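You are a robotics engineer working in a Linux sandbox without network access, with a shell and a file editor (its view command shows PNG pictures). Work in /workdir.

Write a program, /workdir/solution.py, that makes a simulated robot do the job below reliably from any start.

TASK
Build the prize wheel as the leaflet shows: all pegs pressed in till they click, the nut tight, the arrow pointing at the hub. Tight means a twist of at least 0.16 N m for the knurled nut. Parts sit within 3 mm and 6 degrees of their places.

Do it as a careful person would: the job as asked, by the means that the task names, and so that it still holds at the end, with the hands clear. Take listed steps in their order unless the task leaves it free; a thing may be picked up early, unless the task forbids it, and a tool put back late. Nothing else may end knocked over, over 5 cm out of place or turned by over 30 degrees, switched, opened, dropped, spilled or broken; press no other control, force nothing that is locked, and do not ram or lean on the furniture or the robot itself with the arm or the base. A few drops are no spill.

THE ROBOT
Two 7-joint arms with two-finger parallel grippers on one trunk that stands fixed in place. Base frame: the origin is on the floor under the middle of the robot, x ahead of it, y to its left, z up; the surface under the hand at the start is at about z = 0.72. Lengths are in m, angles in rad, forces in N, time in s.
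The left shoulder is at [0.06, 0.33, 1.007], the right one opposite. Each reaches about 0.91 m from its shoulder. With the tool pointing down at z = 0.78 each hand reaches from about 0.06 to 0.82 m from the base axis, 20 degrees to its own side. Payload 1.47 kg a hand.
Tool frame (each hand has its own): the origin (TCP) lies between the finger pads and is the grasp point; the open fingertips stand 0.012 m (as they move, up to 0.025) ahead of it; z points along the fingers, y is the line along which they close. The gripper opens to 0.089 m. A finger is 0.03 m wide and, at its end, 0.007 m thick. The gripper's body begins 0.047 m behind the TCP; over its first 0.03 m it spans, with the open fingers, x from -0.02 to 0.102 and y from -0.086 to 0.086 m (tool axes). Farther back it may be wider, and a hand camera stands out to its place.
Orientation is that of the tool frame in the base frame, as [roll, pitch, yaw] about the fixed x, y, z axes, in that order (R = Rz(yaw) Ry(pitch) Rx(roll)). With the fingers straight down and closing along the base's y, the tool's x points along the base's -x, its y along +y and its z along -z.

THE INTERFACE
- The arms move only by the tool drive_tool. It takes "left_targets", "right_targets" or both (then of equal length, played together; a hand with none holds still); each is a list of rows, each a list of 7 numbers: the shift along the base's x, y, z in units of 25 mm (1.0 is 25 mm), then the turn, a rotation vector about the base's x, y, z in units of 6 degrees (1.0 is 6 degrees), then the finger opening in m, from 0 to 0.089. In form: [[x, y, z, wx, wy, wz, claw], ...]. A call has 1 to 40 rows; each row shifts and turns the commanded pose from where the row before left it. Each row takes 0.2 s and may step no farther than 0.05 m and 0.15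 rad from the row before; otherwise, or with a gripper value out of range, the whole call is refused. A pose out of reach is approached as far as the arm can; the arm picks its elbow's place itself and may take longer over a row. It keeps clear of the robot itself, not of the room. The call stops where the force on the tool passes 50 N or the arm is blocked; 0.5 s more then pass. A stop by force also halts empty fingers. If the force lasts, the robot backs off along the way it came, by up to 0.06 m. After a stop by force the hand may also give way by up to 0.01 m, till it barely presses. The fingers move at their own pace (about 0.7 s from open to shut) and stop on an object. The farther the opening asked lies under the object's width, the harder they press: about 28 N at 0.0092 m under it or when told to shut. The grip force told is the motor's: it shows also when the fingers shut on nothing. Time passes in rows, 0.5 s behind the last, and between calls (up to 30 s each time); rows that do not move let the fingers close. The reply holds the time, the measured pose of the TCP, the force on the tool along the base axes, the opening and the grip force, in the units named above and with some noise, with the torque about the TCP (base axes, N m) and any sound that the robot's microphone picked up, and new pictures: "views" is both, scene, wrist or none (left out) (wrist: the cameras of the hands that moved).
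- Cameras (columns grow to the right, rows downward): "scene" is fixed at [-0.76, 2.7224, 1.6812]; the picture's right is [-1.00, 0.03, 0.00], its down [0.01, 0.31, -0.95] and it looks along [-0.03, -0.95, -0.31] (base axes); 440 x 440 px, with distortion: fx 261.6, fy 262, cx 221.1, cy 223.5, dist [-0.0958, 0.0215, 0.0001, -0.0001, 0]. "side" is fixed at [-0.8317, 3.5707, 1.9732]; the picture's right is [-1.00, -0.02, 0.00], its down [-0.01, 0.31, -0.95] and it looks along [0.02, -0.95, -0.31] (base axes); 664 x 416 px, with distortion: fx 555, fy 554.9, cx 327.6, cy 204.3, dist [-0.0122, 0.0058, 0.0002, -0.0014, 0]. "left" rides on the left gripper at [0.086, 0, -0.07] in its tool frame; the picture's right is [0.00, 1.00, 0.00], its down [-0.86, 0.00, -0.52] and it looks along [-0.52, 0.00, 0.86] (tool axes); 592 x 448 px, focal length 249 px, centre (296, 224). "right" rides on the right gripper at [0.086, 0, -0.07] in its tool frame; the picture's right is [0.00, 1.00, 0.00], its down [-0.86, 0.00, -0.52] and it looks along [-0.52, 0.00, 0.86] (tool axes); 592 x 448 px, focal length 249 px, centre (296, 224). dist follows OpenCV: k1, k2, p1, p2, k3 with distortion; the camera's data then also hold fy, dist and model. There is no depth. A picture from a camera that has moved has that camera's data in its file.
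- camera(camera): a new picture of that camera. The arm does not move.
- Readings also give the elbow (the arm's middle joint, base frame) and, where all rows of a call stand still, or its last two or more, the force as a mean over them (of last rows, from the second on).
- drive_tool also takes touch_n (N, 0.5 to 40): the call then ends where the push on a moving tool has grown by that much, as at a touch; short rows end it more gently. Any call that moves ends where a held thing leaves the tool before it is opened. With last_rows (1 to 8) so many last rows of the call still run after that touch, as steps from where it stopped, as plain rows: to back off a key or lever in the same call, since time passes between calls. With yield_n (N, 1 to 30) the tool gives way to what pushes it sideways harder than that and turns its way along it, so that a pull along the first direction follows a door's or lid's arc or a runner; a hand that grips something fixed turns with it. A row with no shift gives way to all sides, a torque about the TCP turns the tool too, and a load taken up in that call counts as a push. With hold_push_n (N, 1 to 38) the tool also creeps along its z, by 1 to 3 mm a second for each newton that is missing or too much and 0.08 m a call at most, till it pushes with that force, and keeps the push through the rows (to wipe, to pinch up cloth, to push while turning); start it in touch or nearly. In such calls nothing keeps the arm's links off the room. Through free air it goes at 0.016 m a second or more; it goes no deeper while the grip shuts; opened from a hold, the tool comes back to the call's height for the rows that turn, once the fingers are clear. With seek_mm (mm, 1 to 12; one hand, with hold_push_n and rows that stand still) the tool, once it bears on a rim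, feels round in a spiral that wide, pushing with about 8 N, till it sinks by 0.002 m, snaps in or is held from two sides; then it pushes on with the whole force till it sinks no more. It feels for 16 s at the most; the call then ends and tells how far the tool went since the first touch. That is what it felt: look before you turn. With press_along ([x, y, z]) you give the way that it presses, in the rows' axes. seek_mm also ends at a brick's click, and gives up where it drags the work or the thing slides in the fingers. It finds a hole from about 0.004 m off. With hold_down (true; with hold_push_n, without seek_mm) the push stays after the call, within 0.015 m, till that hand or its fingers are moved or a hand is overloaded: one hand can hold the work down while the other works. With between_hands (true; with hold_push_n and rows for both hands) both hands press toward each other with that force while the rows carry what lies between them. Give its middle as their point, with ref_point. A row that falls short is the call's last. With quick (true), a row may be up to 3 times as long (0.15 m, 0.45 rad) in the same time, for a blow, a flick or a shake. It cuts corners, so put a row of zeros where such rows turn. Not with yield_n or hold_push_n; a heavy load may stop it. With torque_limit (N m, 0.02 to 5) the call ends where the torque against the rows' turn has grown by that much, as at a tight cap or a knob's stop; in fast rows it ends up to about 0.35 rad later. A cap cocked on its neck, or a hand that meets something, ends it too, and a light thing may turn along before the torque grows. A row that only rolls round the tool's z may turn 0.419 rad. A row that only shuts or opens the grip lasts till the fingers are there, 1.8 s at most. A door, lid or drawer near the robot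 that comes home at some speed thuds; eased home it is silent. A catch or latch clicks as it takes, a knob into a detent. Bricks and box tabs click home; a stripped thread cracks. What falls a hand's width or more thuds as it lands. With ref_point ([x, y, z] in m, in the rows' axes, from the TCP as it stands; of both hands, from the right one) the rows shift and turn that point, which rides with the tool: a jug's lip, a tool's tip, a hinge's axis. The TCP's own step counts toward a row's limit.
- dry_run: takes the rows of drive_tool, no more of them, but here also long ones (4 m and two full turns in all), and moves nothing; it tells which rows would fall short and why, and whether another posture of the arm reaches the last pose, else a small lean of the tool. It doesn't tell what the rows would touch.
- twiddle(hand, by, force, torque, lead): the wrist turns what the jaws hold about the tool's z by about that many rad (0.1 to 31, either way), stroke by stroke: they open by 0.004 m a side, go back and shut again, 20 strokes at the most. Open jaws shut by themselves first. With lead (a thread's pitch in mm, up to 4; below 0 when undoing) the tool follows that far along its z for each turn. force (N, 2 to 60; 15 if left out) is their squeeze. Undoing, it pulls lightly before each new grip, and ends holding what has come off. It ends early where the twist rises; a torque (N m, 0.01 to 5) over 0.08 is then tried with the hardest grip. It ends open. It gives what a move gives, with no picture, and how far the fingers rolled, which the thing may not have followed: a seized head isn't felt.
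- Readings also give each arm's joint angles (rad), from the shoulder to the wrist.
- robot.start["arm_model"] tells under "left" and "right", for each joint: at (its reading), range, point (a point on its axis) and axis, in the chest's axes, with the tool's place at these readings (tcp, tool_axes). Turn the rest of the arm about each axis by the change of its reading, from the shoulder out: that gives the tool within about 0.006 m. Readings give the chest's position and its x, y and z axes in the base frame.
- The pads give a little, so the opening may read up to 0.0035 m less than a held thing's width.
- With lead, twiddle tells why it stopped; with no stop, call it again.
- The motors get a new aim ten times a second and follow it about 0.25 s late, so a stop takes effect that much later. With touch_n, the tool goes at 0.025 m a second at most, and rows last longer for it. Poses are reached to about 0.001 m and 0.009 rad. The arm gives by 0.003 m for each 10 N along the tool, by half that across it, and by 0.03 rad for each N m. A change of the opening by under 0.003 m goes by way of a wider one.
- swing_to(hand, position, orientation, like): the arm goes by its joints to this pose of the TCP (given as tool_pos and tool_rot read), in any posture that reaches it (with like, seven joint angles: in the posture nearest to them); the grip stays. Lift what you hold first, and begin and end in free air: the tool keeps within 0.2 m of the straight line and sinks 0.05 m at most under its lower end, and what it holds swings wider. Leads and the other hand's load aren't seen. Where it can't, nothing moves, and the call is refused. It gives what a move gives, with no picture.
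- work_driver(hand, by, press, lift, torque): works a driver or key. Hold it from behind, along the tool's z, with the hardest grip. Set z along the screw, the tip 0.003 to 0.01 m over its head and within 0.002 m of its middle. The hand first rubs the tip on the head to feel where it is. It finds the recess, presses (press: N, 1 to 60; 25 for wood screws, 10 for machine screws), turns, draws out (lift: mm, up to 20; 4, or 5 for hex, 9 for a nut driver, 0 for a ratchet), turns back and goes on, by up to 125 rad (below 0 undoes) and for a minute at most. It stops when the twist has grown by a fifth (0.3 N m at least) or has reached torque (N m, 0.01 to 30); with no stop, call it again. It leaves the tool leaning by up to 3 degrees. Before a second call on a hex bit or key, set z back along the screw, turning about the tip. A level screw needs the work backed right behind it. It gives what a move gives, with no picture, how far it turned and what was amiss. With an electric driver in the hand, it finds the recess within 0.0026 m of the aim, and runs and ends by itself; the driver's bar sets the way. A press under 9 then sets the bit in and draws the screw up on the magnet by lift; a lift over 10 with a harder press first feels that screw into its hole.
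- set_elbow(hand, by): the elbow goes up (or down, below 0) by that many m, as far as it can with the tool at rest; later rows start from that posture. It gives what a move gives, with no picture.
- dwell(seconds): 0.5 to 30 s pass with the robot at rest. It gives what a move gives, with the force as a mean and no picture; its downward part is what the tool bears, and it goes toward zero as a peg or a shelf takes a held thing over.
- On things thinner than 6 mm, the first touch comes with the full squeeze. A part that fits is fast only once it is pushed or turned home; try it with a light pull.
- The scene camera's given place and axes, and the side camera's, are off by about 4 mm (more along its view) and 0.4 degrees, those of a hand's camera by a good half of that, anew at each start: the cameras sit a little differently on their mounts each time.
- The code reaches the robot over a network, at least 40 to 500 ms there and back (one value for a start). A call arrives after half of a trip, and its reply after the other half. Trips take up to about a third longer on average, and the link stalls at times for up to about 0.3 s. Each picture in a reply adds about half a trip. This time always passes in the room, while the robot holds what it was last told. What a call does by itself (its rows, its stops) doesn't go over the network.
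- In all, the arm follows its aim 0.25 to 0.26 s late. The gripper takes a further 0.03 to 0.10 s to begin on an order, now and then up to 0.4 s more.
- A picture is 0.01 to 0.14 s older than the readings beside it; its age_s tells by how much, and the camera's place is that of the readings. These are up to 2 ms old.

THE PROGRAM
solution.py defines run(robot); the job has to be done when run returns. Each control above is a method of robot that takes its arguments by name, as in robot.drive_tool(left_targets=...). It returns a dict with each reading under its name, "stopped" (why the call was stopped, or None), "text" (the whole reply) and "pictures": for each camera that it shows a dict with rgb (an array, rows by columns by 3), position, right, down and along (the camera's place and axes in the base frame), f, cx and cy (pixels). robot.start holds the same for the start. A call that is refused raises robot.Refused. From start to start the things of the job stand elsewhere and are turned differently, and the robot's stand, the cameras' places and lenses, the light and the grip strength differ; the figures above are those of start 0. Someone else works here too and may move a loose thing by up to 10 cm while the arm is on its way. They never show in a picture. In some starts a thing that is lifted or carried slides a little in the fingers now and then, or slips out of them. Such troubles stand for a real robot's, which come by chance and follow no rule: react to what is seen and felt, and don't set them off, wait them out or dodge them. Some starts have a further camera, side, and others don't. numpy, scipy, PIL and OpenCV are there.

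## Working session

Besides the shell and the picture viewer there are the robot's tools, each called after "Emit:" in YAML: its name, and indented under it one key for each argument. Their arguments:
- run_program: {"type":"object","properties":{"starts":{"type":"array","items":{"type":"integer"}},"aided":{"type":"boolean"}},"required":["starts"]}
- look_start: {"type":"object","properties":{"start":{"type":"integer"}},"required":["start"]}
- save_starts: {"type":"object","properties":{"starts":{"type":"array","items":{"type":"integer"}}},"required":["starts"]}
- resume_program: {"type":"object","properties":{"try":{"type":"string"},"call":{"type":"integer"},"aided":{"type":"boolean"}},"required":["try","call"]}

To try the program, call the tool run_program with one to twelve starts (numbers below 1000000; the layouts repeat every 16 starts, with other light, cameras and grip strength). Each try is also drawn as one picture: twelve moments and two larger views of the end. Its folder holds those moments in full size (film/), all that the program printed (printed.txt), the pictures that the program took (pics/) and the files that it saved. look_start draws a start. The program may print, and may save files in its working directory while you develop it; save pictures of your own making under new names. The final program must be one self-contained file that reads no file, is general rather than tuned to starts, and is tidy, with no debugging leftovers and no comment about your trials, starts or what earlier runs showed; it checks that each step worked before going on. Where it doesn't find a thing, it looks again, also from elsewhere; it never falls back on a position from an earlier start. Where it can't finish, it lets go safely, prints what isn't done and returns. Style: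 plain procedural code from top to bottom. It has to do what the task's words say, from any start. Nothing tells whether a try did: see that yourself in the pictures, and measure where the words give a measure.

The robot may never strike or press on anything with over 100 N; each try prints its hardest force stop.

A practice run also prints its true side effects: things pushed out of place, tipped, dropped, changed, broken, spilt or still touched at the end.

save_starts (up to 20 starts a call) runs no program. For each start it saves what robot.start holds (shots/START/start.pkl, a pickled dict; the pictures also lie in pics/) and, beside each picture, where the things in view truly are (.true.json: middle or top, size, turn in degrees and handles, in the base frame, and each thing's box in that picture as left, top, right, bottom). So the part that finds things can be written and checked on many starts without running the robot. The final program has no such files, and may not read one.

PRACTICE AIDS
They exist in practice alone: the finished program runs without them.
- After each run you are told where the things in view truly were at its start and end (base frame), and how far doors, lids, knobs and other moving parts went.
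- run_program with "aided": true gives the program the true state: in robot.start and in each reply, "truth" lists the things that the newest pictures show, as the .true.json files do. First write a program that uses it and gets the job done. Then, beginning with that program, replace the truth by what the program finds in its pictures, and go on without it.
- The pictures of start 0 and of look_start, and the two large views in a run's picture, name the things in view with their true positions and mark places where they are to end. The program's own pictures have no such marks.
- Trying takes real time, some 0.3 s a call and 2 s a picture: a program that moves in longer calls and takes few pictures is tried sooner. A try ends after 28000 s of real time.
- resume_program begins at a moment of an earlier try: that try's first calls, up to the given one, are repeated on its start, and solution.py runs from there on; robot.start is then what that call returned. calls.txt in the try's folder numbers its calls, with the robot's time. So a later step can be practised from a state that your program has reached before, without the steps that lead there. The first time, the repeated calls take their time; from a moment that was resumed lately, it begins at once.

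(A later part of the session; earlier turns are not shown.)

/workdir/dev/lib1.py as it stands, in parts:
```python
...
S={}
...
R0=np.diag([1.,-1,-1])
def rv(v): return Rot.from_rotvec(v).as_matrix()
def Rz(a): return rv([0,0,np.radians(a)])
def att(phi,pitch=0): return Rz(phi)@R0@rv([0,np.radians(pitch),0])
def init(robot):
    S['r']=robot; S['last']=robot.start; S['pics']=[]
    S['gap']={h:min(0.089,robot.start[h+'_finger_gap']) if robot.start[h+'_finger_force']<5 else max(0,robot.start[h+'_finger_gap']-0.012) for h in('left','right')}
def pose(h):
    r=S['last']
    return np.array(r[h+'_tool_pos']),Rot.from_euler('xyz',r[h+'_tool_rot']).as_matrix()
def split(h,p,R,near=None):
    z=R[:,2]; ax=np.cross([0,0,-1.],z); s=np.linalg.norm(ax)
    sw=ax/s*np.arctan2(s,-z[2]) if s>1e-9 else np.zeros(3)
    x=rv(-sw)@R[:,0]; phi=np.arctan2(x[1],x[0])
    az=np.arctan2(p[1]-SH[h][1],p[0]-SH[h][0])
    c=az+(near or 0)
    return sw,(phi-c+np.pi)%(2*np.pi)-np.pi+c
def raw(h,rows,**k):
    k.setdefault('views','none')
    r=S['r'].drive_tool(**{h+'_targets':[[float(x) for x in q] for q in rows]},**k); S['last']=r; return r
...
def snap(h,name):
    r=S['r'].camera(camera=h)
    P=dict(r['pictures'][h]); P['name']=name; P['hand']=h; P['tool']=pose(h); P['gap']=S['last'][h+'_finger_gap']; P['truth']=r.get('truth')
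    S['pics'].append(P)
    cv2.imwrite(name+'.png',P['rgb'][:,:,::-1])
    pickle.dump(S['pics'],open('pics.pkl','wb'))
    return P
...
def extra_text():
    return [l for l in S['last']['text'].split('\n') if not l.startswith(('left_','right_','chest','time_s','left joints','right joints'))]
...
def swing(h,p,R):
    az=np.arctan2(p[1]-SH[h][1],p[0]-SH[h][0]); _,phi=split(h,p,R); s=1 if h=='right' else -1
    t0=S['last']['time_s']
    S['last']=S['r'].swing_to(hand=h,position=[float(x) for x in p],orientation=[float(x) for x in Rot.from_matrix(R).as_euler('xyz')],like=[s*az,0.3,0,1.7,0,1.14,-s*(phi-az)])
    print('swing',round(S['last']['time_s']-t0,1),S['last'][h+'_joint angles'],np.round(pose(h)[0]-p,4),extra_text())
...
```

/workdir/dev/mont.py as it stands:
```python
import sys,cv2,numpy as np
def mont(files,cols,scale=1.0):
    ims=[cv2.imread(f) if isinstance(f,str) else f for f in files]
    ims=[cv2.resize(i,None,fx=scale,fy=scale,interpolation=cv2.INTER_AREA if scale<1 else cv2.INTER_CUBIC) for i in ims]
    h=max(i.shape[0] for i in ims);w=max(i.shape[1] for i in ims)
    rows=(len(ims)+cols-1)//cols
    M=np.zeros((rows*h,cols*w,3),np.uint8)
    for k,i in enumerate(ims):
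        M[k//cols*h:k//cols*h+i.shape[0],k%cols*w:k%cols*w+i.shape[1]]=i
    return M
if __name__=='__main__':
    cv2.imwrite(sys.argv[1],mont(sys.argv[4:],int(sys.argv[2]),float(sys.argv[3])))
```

Emit:
resume_program:
  try: "runs/005_start0"
  call: 42
  aided: true

```text
start 0: the program ran to its end; ended at 273 s after 134 calls; force stops 0; side effects: none; picture: runs/007_start0/film.png
truly, at the start (base frame, m): brass bush middle [0.717, 0.23, 0.738], turned -161.0 degrees; numbered wheel middle [0.514, 0.363, 0.748], turned -132.0 degrees; pointer post middle [0.49, -0.19, 0.769], turned -90.0 degrees; arrow pointer middle [0.672, -0.307, 0.736], turned -117.0 degrees; wheel peg middle [0.416, -0.011, 0.738], turned -13.0 degrees; wheel peg middle [0.53, -0.065, 0.75], turned -90.0 degrees; wheel peg middle [0.605, -0.062, 0.75], turned -141.0 degrees; wheel peg middle [0.665, -0.069, 0.75], turned 2.0 degrees; wheel peg middle [0.412, -0.144, 0.738], turned 75.0 degrees; wheel peg middle [0.547, -0.086, 0.739], turned -58.0 degrees; wheel peg middle [0.565, -0.152, 0.75], turned -157.0 degrees; wheel peg middle [0.677, -0.098, 0.75], turned 105.0 degrees; knurled nut middle [0.623, -0.181, 0.739], turned -8.0 degrees; prize wheel base middle [0.588, 0.09, 0.771], turned -90.0 degrees; brown job board middle [0.61, 0.09, 0.732], turned -90.0 degrees
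truly, at the end (base frame, m): numbered wheel middle [0.565, 0.09, 0.78], turned -87.0 degrees; pointer post middle [0.686, 0.09, 0.789], turned -90.0 degrees; arrow pointer middle [0.669, 0.121, 0.768], turned 97.0 degrees; wheel peg middle [0.416, -0.011, 0.738], turned -13.0 degrees; wheel peg middle [0.489, 0.085, 0.784], turned -69.0 degrees; wheel peg middle [0.514, 0.033, 0.783], turned -124.0 degrees; wheel peg middle [0.665, -0.069, 0.75], turned 2.0 degrees; wheel peg middle [0.412, -0.144, 0.738], turned 75.0 degrees; wheel peg middle [0.547, -0.086, 0.739], turned -58.0 degrees; wheel peg middle [0.616, 0.147, 0.784], turned -132.0 degrees; wheel peg middle [0.677, -0.098, 0.75], turned 105.0 degrees; knurled nut middle [0.564, 0.089, 0.805], turned 80.0 degrees; prize wheel base middle [0.587, 0.09, 0.771], turned -90.0 degrees; brown job board middle [0.61, 0.09, 0.732], turned -90.0 degrees; prize wheel leaflet middle [0.925, 0.048, 0.853], turned -92.0 degrees; blue job board middle [0.665, -0.055, 0.526], turned -90.0 degrees
truly, parts that move: brown mailer right front ear turns from 90 (shut) to 0 (open) degrees: -0 at the start, -0 to -0 on the way, -0 at the end
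 gap 0.013 27.7 ['heard: snap']
wheel [563.6  89.6 763.1] [-2.100e-01 -4.000e-02 -8.776e+01]
[([0.489, 0.086, 0.784], 1)]
gripped t 182.0 [0.554, -0.1552, 0.7729] F [-0.2, -0.3, -0.5] T [0.0, 0.0, -0.01] gap 0.0127 27.9 
wheel [563.7  89.3 763.6] [ -0.19   0.22 -87.81]
over [0.6155 0.1456 0.776 ] [0.6154 0.1451 0.7734] t 190.9 [0.6074, 0.1388, 0.8169] F [-0.4, -1.1, -0.2] T [-0.02, 0.0, 0.02] gap 0.0127 27.3 
push [0.6199 0.1475 0.7614] t 193.8 [0.6106, 0.1402, 0.802] F [-5.6, -5.7, 19.1] T [-0.01, -0.03, -0.03] gap 0.0127 28.1 ['heard: snap']
wheel [563.6  89.1 763.6] [ -0.74   0.43 -86.66]
[([0.489, 0.084, 0.784], 0), ([0.616, 0.147, 0.784], 6)]
gripped t 204.0 [0.6051, -0.0616, 0.7706] F [0.2, -0.2, 0.0] T [0.0, -0.03, -0.02] gap 0.0125 28.2 
wheel [563.3  89.6 763.8] [  0.28  -0.52 -86.21]
over [0.5149 0.0329 0.7749] [0.5146 0.0325 0.7735] t 212.1 [0.5155, 0.0336, 0.8135] F [-0.1, 0.4, -0.1] T [0.0, 0.04, 0.0] gap 0.0125 27.7 
seek [0.5159 0.0314 0.7603] t 217.8 [0.516, 0.0314, 0.7989] F [-0.2, -0.1, 1.6] T [-0.02, 0.0, 0.02] gap 0.0125 28.1 ['the right tool went since the first touch: [-0.0001, -0.0028, -0.0116]', 'heard: snap', 'stopped in row 4 (right hand): it sank and bears again, or is held from two sides; the commanded pose is now the measured one']
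['the right tool went since the first touch: [-0.0001, -0.0028, -0.0116]', 'heard: snap', 'stopped in row 4 (right hand): it sank and bears again, or is held from two sides; the commanded pose is now the measured one']
wheel [563.7  90.2 763.9] [ 3.000e-02 -6.300e-01 -8.681e+01]
[([0.489, 0.085, 0.784], 0), ([0.514, 0.033, 0.783], 0), ([0.616, 0.147, 0.784], 6)]
gripped t 227.3 [0.4784, -0.1898, 0.7996] F [-1.0, 0.3, 1.0] T [-0.02, 0.03, 0.03] gap 0.0181 27.9 
post [0.6866 0.0907 0.7638] t 239.4 [0.6757, 0.0907, 0.8314] F [-3.7, -4.0, 8.7] T [-0.11, 0.14, 0.01] gap 0.0181 27.9 
post [0.691  0.0904 0.7515] t 241.6 [0.6792, 0.0903, 0.8189] F [-1.3, -2.9, 10.7] T [-0.14, -0.13, 0.02] gap 0.0181 27.6 
   truth [('pointer post', [0.686, 0.089, 0.789], -90.0, 0)]
gripped t 256.7 [0.6923, -0.315, 0.7574] F [0.2, 0.6, 1.3] T [0.06, -0.01, 0.01] gap 0.022 27.8 
arrow [0.6877 0.0907 0.8252] t 268.2 [0.6771, 0.0927, 0.8588] F [-0.8, -1.4, 7.3] T [-0.05, -0.04, -0.03] gap 0.022 28.0 
arrow [0.6905 0.0922 0.8185] t 270.4 [0.6794, 0.094, 0.8519] F [0.3, -0.9, 17.6] T [-0.13, -0.14, 0.0] gap 0.022 27.9 
   truth [('pointer post', [0.686, 0.09, 0.789], -90.0, 0), ('arrow pointer', [0.669, 0.121, 0.768], 97.0, 167)]
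```

```bash
cd /workdir; d=$(ls -d runs/*_start0* | tail -1); echo $d; head -42 $d/printed.txt | cut -c1-300
```

```text
runs/007_start0
swing 2.8 [0.253, 0.106, -0.096, 1.962, 0.009, 1.077, -0.897] [ 0.     -0.0011  0.0008] []
gripped t 64.2 [0.6219, -0.1809, 0.7596] F [0.1, 0.4, -0.5] T [0.02, 0.01, -0.01] gap 0.0293 27.8 
   q [0.469, 0.805, 0.339, 1.274, -0.269, 1.114, -2.32]
nut set [0.5637 0.0899 0.8056] t 74.0 [0.5639, 0.0899, 0.8332] F [-3.8, -3.7, 4.8] T [-0.08, 0.08, -0.02] gap 0.0293 27.4 
stroke t 77.3 [0.5645, 0.0893, 0.8322] F [-3.6, -2.5, 5.3] T [-0.15, 0.07, 0.05] gap 0.0293 28.1 
   q [1.012, 0.836, -0.482, 1.297, 0.393, 1.098, 1.948]
stroke t 84.9 [0.5643, 0.0899, 0.8277] F [0.2, -1.7, -0.1] T [0.06, 0.05, 0.07] gap 0.0292 27.7 
   q [1.007, 0.841, -0.473, 1.295, 0.391, 1.094, 1.951]
stroke t 92.0 [0.5642, 0.0902, 0.8273] F [0.0, -0.5, 2.6] T [0.01, 0.03, 0.01] gap 0.0296 27.3 
   q [1.004, 0.841, -0.468, 1.293, 0.387, 1.093, 1.951]
stroke t 98.9 [0.5643, 0.0895, 0.8258] F [-1.7, -2.5, 1.0] T [0.06, 0.01, 0.03] gap 0.0298 27.9 
   q [1.016, 0.845, -0.485, 1.3, 0.403, 1.089, 1.944]
stroke t 105.8 [0.5641, 0.0896, 0.8249] F [-2.1, -2.9, 2.0] T [0.02, 0.0, 0.01] gap 0.0297 27.7 
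   q [1.012, 0.845, -0.48, 1.3, 0.4, 1.087, 1.95]
stroke t 113.0 [0.5642, 0.0893, 0.8237] F [-0.7, -2.9, 0.7] T [0.03, 0.01, 0.04] gap 0.029 27.9 
   q [1.011, 0.848, -0.476, 1.299, 0.4, 1.087, 1.948]
stroke t 120.0 [0.5644, 0.0896, 0.822] F [-2.0, -1.7, 0.9] T [-0.03, -0.04, 0.01] gap 0.0295 27.7 
   q [1.009, 0.853, -0.478, 1.292, 0.401, 1.091, 1.948]
stroke t 127.7 [0.5644, 0.0891, 0.8215] F [-0.8, -1.8, 3.3] T [0.01, 0.0, 0.01] gap 0.0295 28.4 
   q [1.009, 0.846, -0.471, 1.304, 0.393, 1.079, 1.951]
stroke t 133.3 [0.5636, 0.0896, 0.8211] F [-1.4, 2.4, 1.2] T [-0.05, -0.01, -0.03] gap 0.029 27.6 ['stopped in row 5 (right hand): the torque grew by the amount asked; the commanded pose is now the measured one']
   q [0.485, 0.819, 0.309, 1.302, -0.253, 1.061, -1.74]
twiddle t 145.1 [0.5636, 0.0898, 0.821] F [-0.7, -0.2, 0.2] T [0.02, 0.04, -0.02] gap 0.0441 0.0 ['fingers rolled: 0.192', 'strokes: 2', 'stopped: the twist at the wrist rose to the torque asked for']
wheel [563.6  89.6 763.5] [ 4.000e-02 -1.000e-01 -8.595e+01]
   truth [('knurled nut', [0.564, 0.089, 0.805], 80.0, 0)]
gripped t 157.1 [0.5294, -0.0645, 0.7705] F [-0.4, -0.7, 0.0] T [0.01, 0.03, 0.01] gap 0.013 27.9 
wheel [563.6  89.5 763.2] [ -0.15   0.09 -85.89]
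over [0.4876 0.0832 0.776 ] [0.4878 0.0841 0.7734] t 165.1 [0.4876, 0.0835, 0.8145] F [0.1, -0.3, -0.1] T [0.05, 0.03, 0.01] gap 0.013 28.2 
step [0.4874 0.0836 0.7737] t 165.9 [0.4874, 0.0839, 0.8122] F [0.6, -0.3, 0.0] T [-0.01, 0.01, -0.02] gap 0.013 28.0 
step [0.4874 0.0835 0.7729] t 166.7 [0.4874, 0.0838, 0.8114] F [0.6, -0.8, 1.0] T [-0.03, -0.02, -0.02] gap 0.013 28.2 
step [0.4874 0.0836 0.7721] t 167.5 [0.4872, 0.0839, 0.8106] F [1.8, 0.1, 0.8] T [0.0, -0.09, -0.02] gap 0.013 28.0 
step [0.4874 0.0837 0.7703] t 168.3 [0.4872, 0.084, 0.8088] F [2.6, 0.2, 3.4] T [-0.01, -0.11, 0.0] gap 0.013 27.5 
step [0.4878 0.0841 0.7695] t 169.1 [0.4876, 0.0844, 0.808] F [2.1, 0.0, 4.1] T [-0.01, -0.12, -0.02] gap 0.013 27.9 
step [0.488  0.0847 0.7682] t 169.9 [0.4878, 0.0849, 0.8067] F [1.1, 0.3, 5.5] T [0.02, -0.07, 0.06] gap 0.013 28.2 
step [0.4878 0.0846 0.7677] t 170.7 [0.4876, 0.0848, 0.8062] F [0.1, -0.1, 7.6] T [-0.02, -0.06, -0.01] gap 0.013 27.7 
step [0.4878 0.0852 0.7648] t 171.4 [0.4877, 0.0854, 0.8033] F [-0.7, -1.1, 7.0] T [-0.05, 0.02, 0.01] gap 0.013 27.6 
step [0.4879 0.0857 0.7632] t 172.2 [0.4877, 0.0859, 0.8017] F [0.3, -0.1, 7.0] T [-0.01, -0.03, 0.01] gap 0.013 27.7 ['heard: snap']
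wheel [563.6  89.6 763.1] [-2.100e-01 -4.000e-02 -8.776e+01]
[([0.489, 0.086, 0.784], 1)]
gripped t 182.0 [0.554, -0.1552, 0.7729] F [-0.2, -0.3, -0.5] T [0.0, 0.0, -0.01] gap 0.0127 27.9 
wheel [563.7  89.3 763.6] [ -0.19   0.22 -87.81]
over [0.6155 0.1456 0.776 ] [0.6154 0.1451 0.7734] t 190.9 [0.6074, 0.1388, 0.8169] F [-0.4, -1.1, -0.2] T [-0.02, 0.0, 0.02] gap 0.0127 27.3 
```

```bash
cd /workdir; python3 - <<E
import cv2,sys
sys.path.insert(0,'dev')
from mont import mont
d='runs/007_start0/'
ims=[cv2.imread(d+n+'.png')[160:380,176:416] for n in 'p0a p0b p1a p1b p2b post_a post_b arrow_h arrow_a arrow_b'.split()]
cv2.imwrite('dev/m1.png',mont(ims,4,2))
E
```

```text
(no output)
```

View /workdir/dev/m1.png

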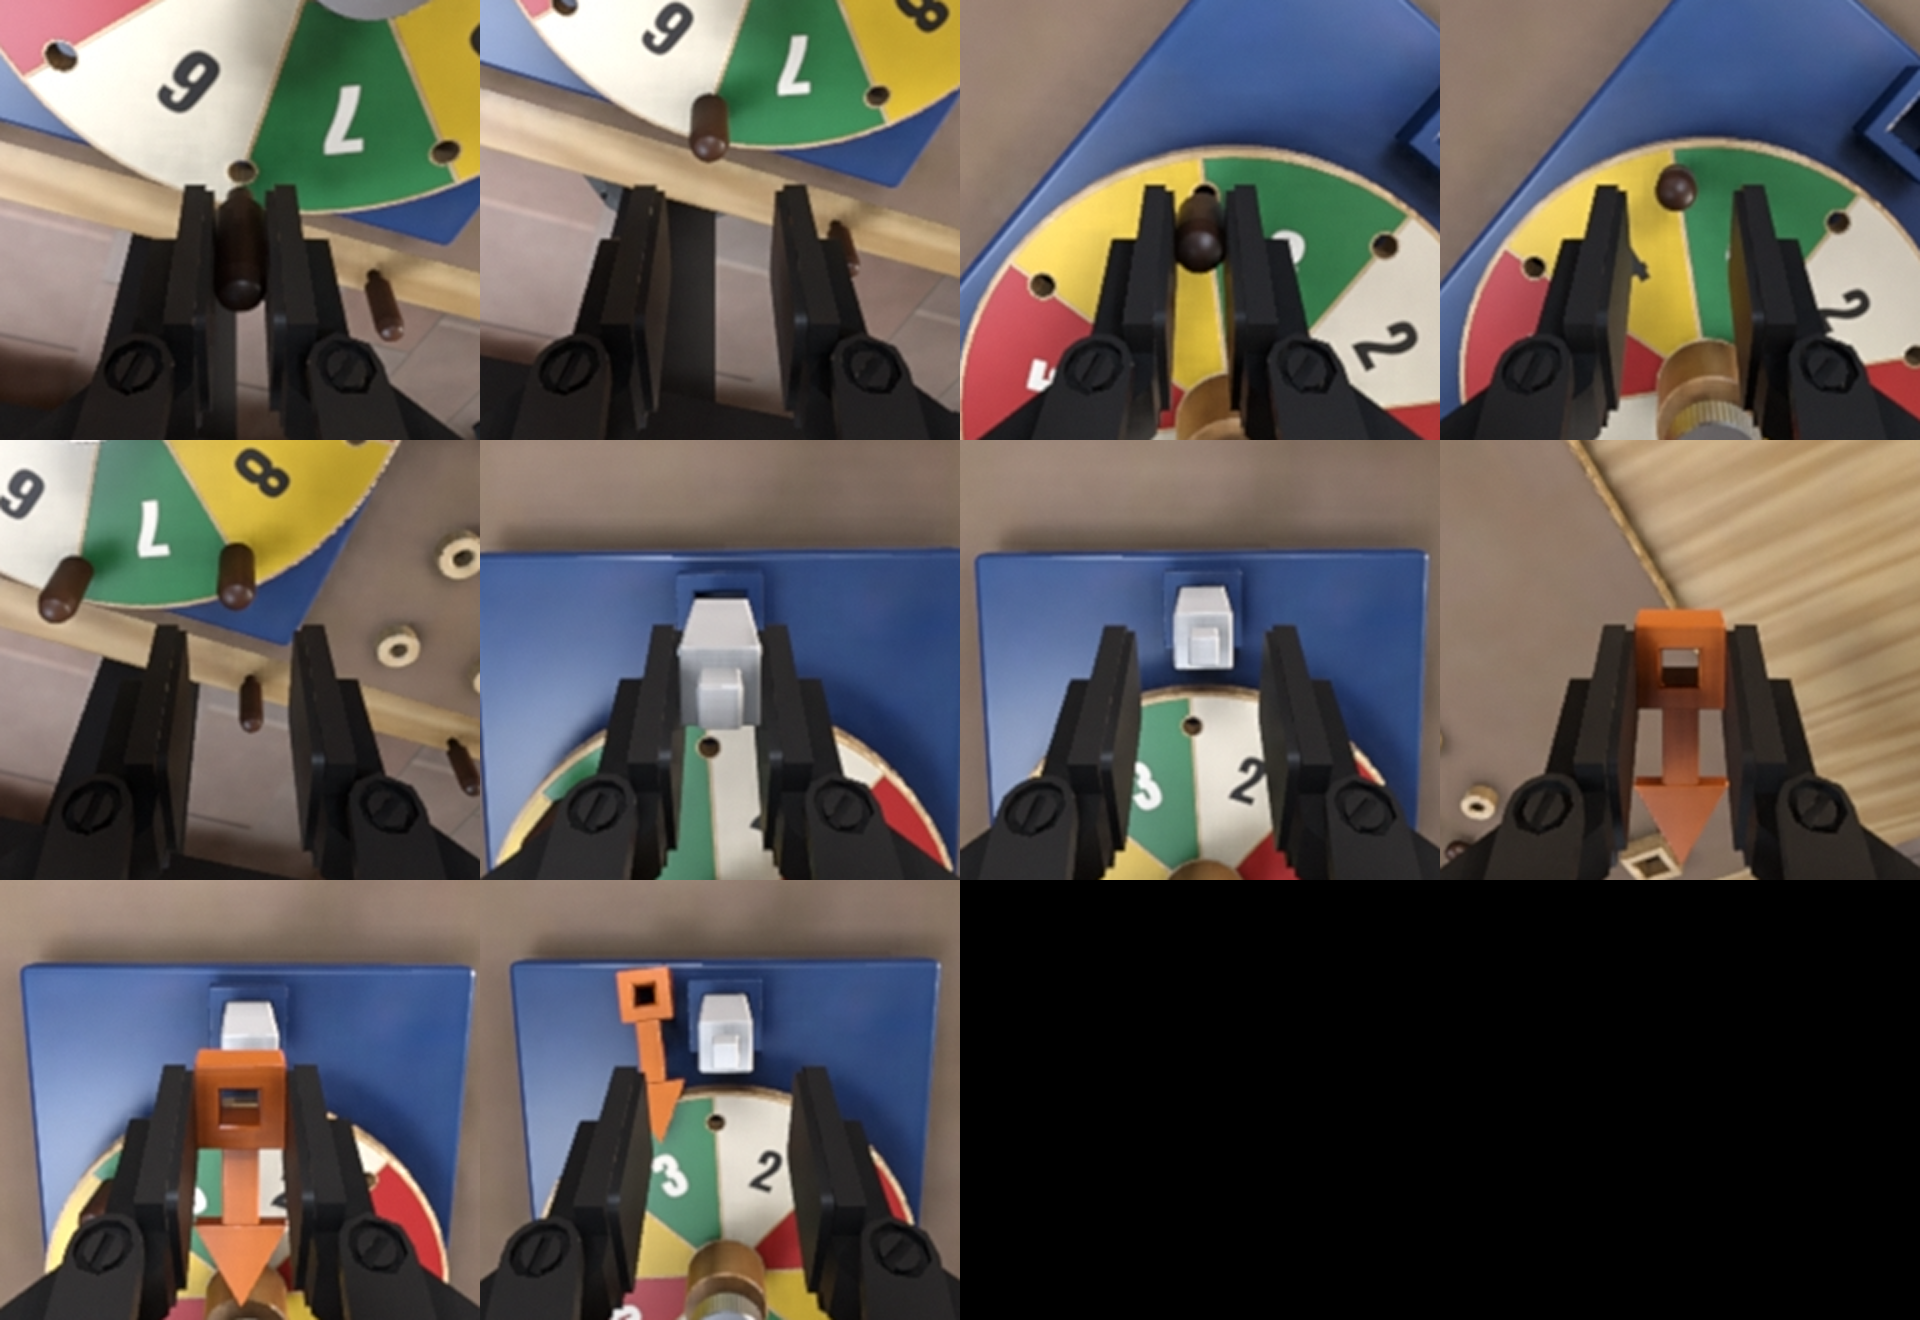

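```bash
cd /workdir
cat dev/lib1.py > solution.py; cat >> solution.py <<'E'
def qgo(h,p,R):
    p0,Ra=pose(h); j7=S['last'][h+'_joint angles'][6]
    s0,f0=split(h,p0,Ra,j7*(1 if h=='left' else -1)); s1,f1=split(h,p,R)
    n=int(max(1,np.ceil(np.linalg.norm(p-p0)/0.08),np.ceil((np.linalg.norm(s1-s0)+abs(f1-f0))/0.35)))
    Rs=[rv(s0+(s1-s0)*t)@rv([0,0,f0+(f1-f0)*t])@R0 for t in np.linspace(0,1,n+1)]
    rows=[[*((p-p0)/n/0.025),*(Rot.from_matrix(b@a.T).as_rotvec()/np.radians(6)),0.089] for a,b in zip(Rs,Rs[1:])]+[[0,0,0,0,0,0,0.089]]*2
    raw(h,rows,quick=True); print(h,S['last']['time_s'],(pose(h)[0]-p).round(4),S['last'][h+'_joint angles'],extra_text())
def run(robot):
    init(robot)
    X,Y,_=[t for t in robot.start['truth'] if t['name']=='brown job board'][0]['centre']
    swing('left',np.array([0.50,0.50,0.98]),att(-110))
    for h,s in(('right',-1),('left',1)):
        c=np.array([X-0.03,Y+s*0.20,0.732])
        for i,(phi,pitch,r,z) in enumerate([(150,-5,0.17,0.27),(60,20,0.08,0.30),(-30,20,0.08,0.30),(-120,-5,0.17,0.27)]):
            R=att(-s*phi,pitch); cam=c+Rz(-s*phi)@[r,0,z]; p=cam-R@[0.086,0,-0.07]
            if h=='right' and i==0: swing(h,p,R)
            qgo(h,p,R); snap(h,f'{h}{i}')
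        if h=='right': qgo(h,np.array([0.50,-0.52,0.98]),att(-60))
    L=[t for P in S['pics'] for t in P['truth'] if 'leaflet' in t['name']]; print('LEAF',X,Y,L[:1])
E
```

```text
(no output)
```

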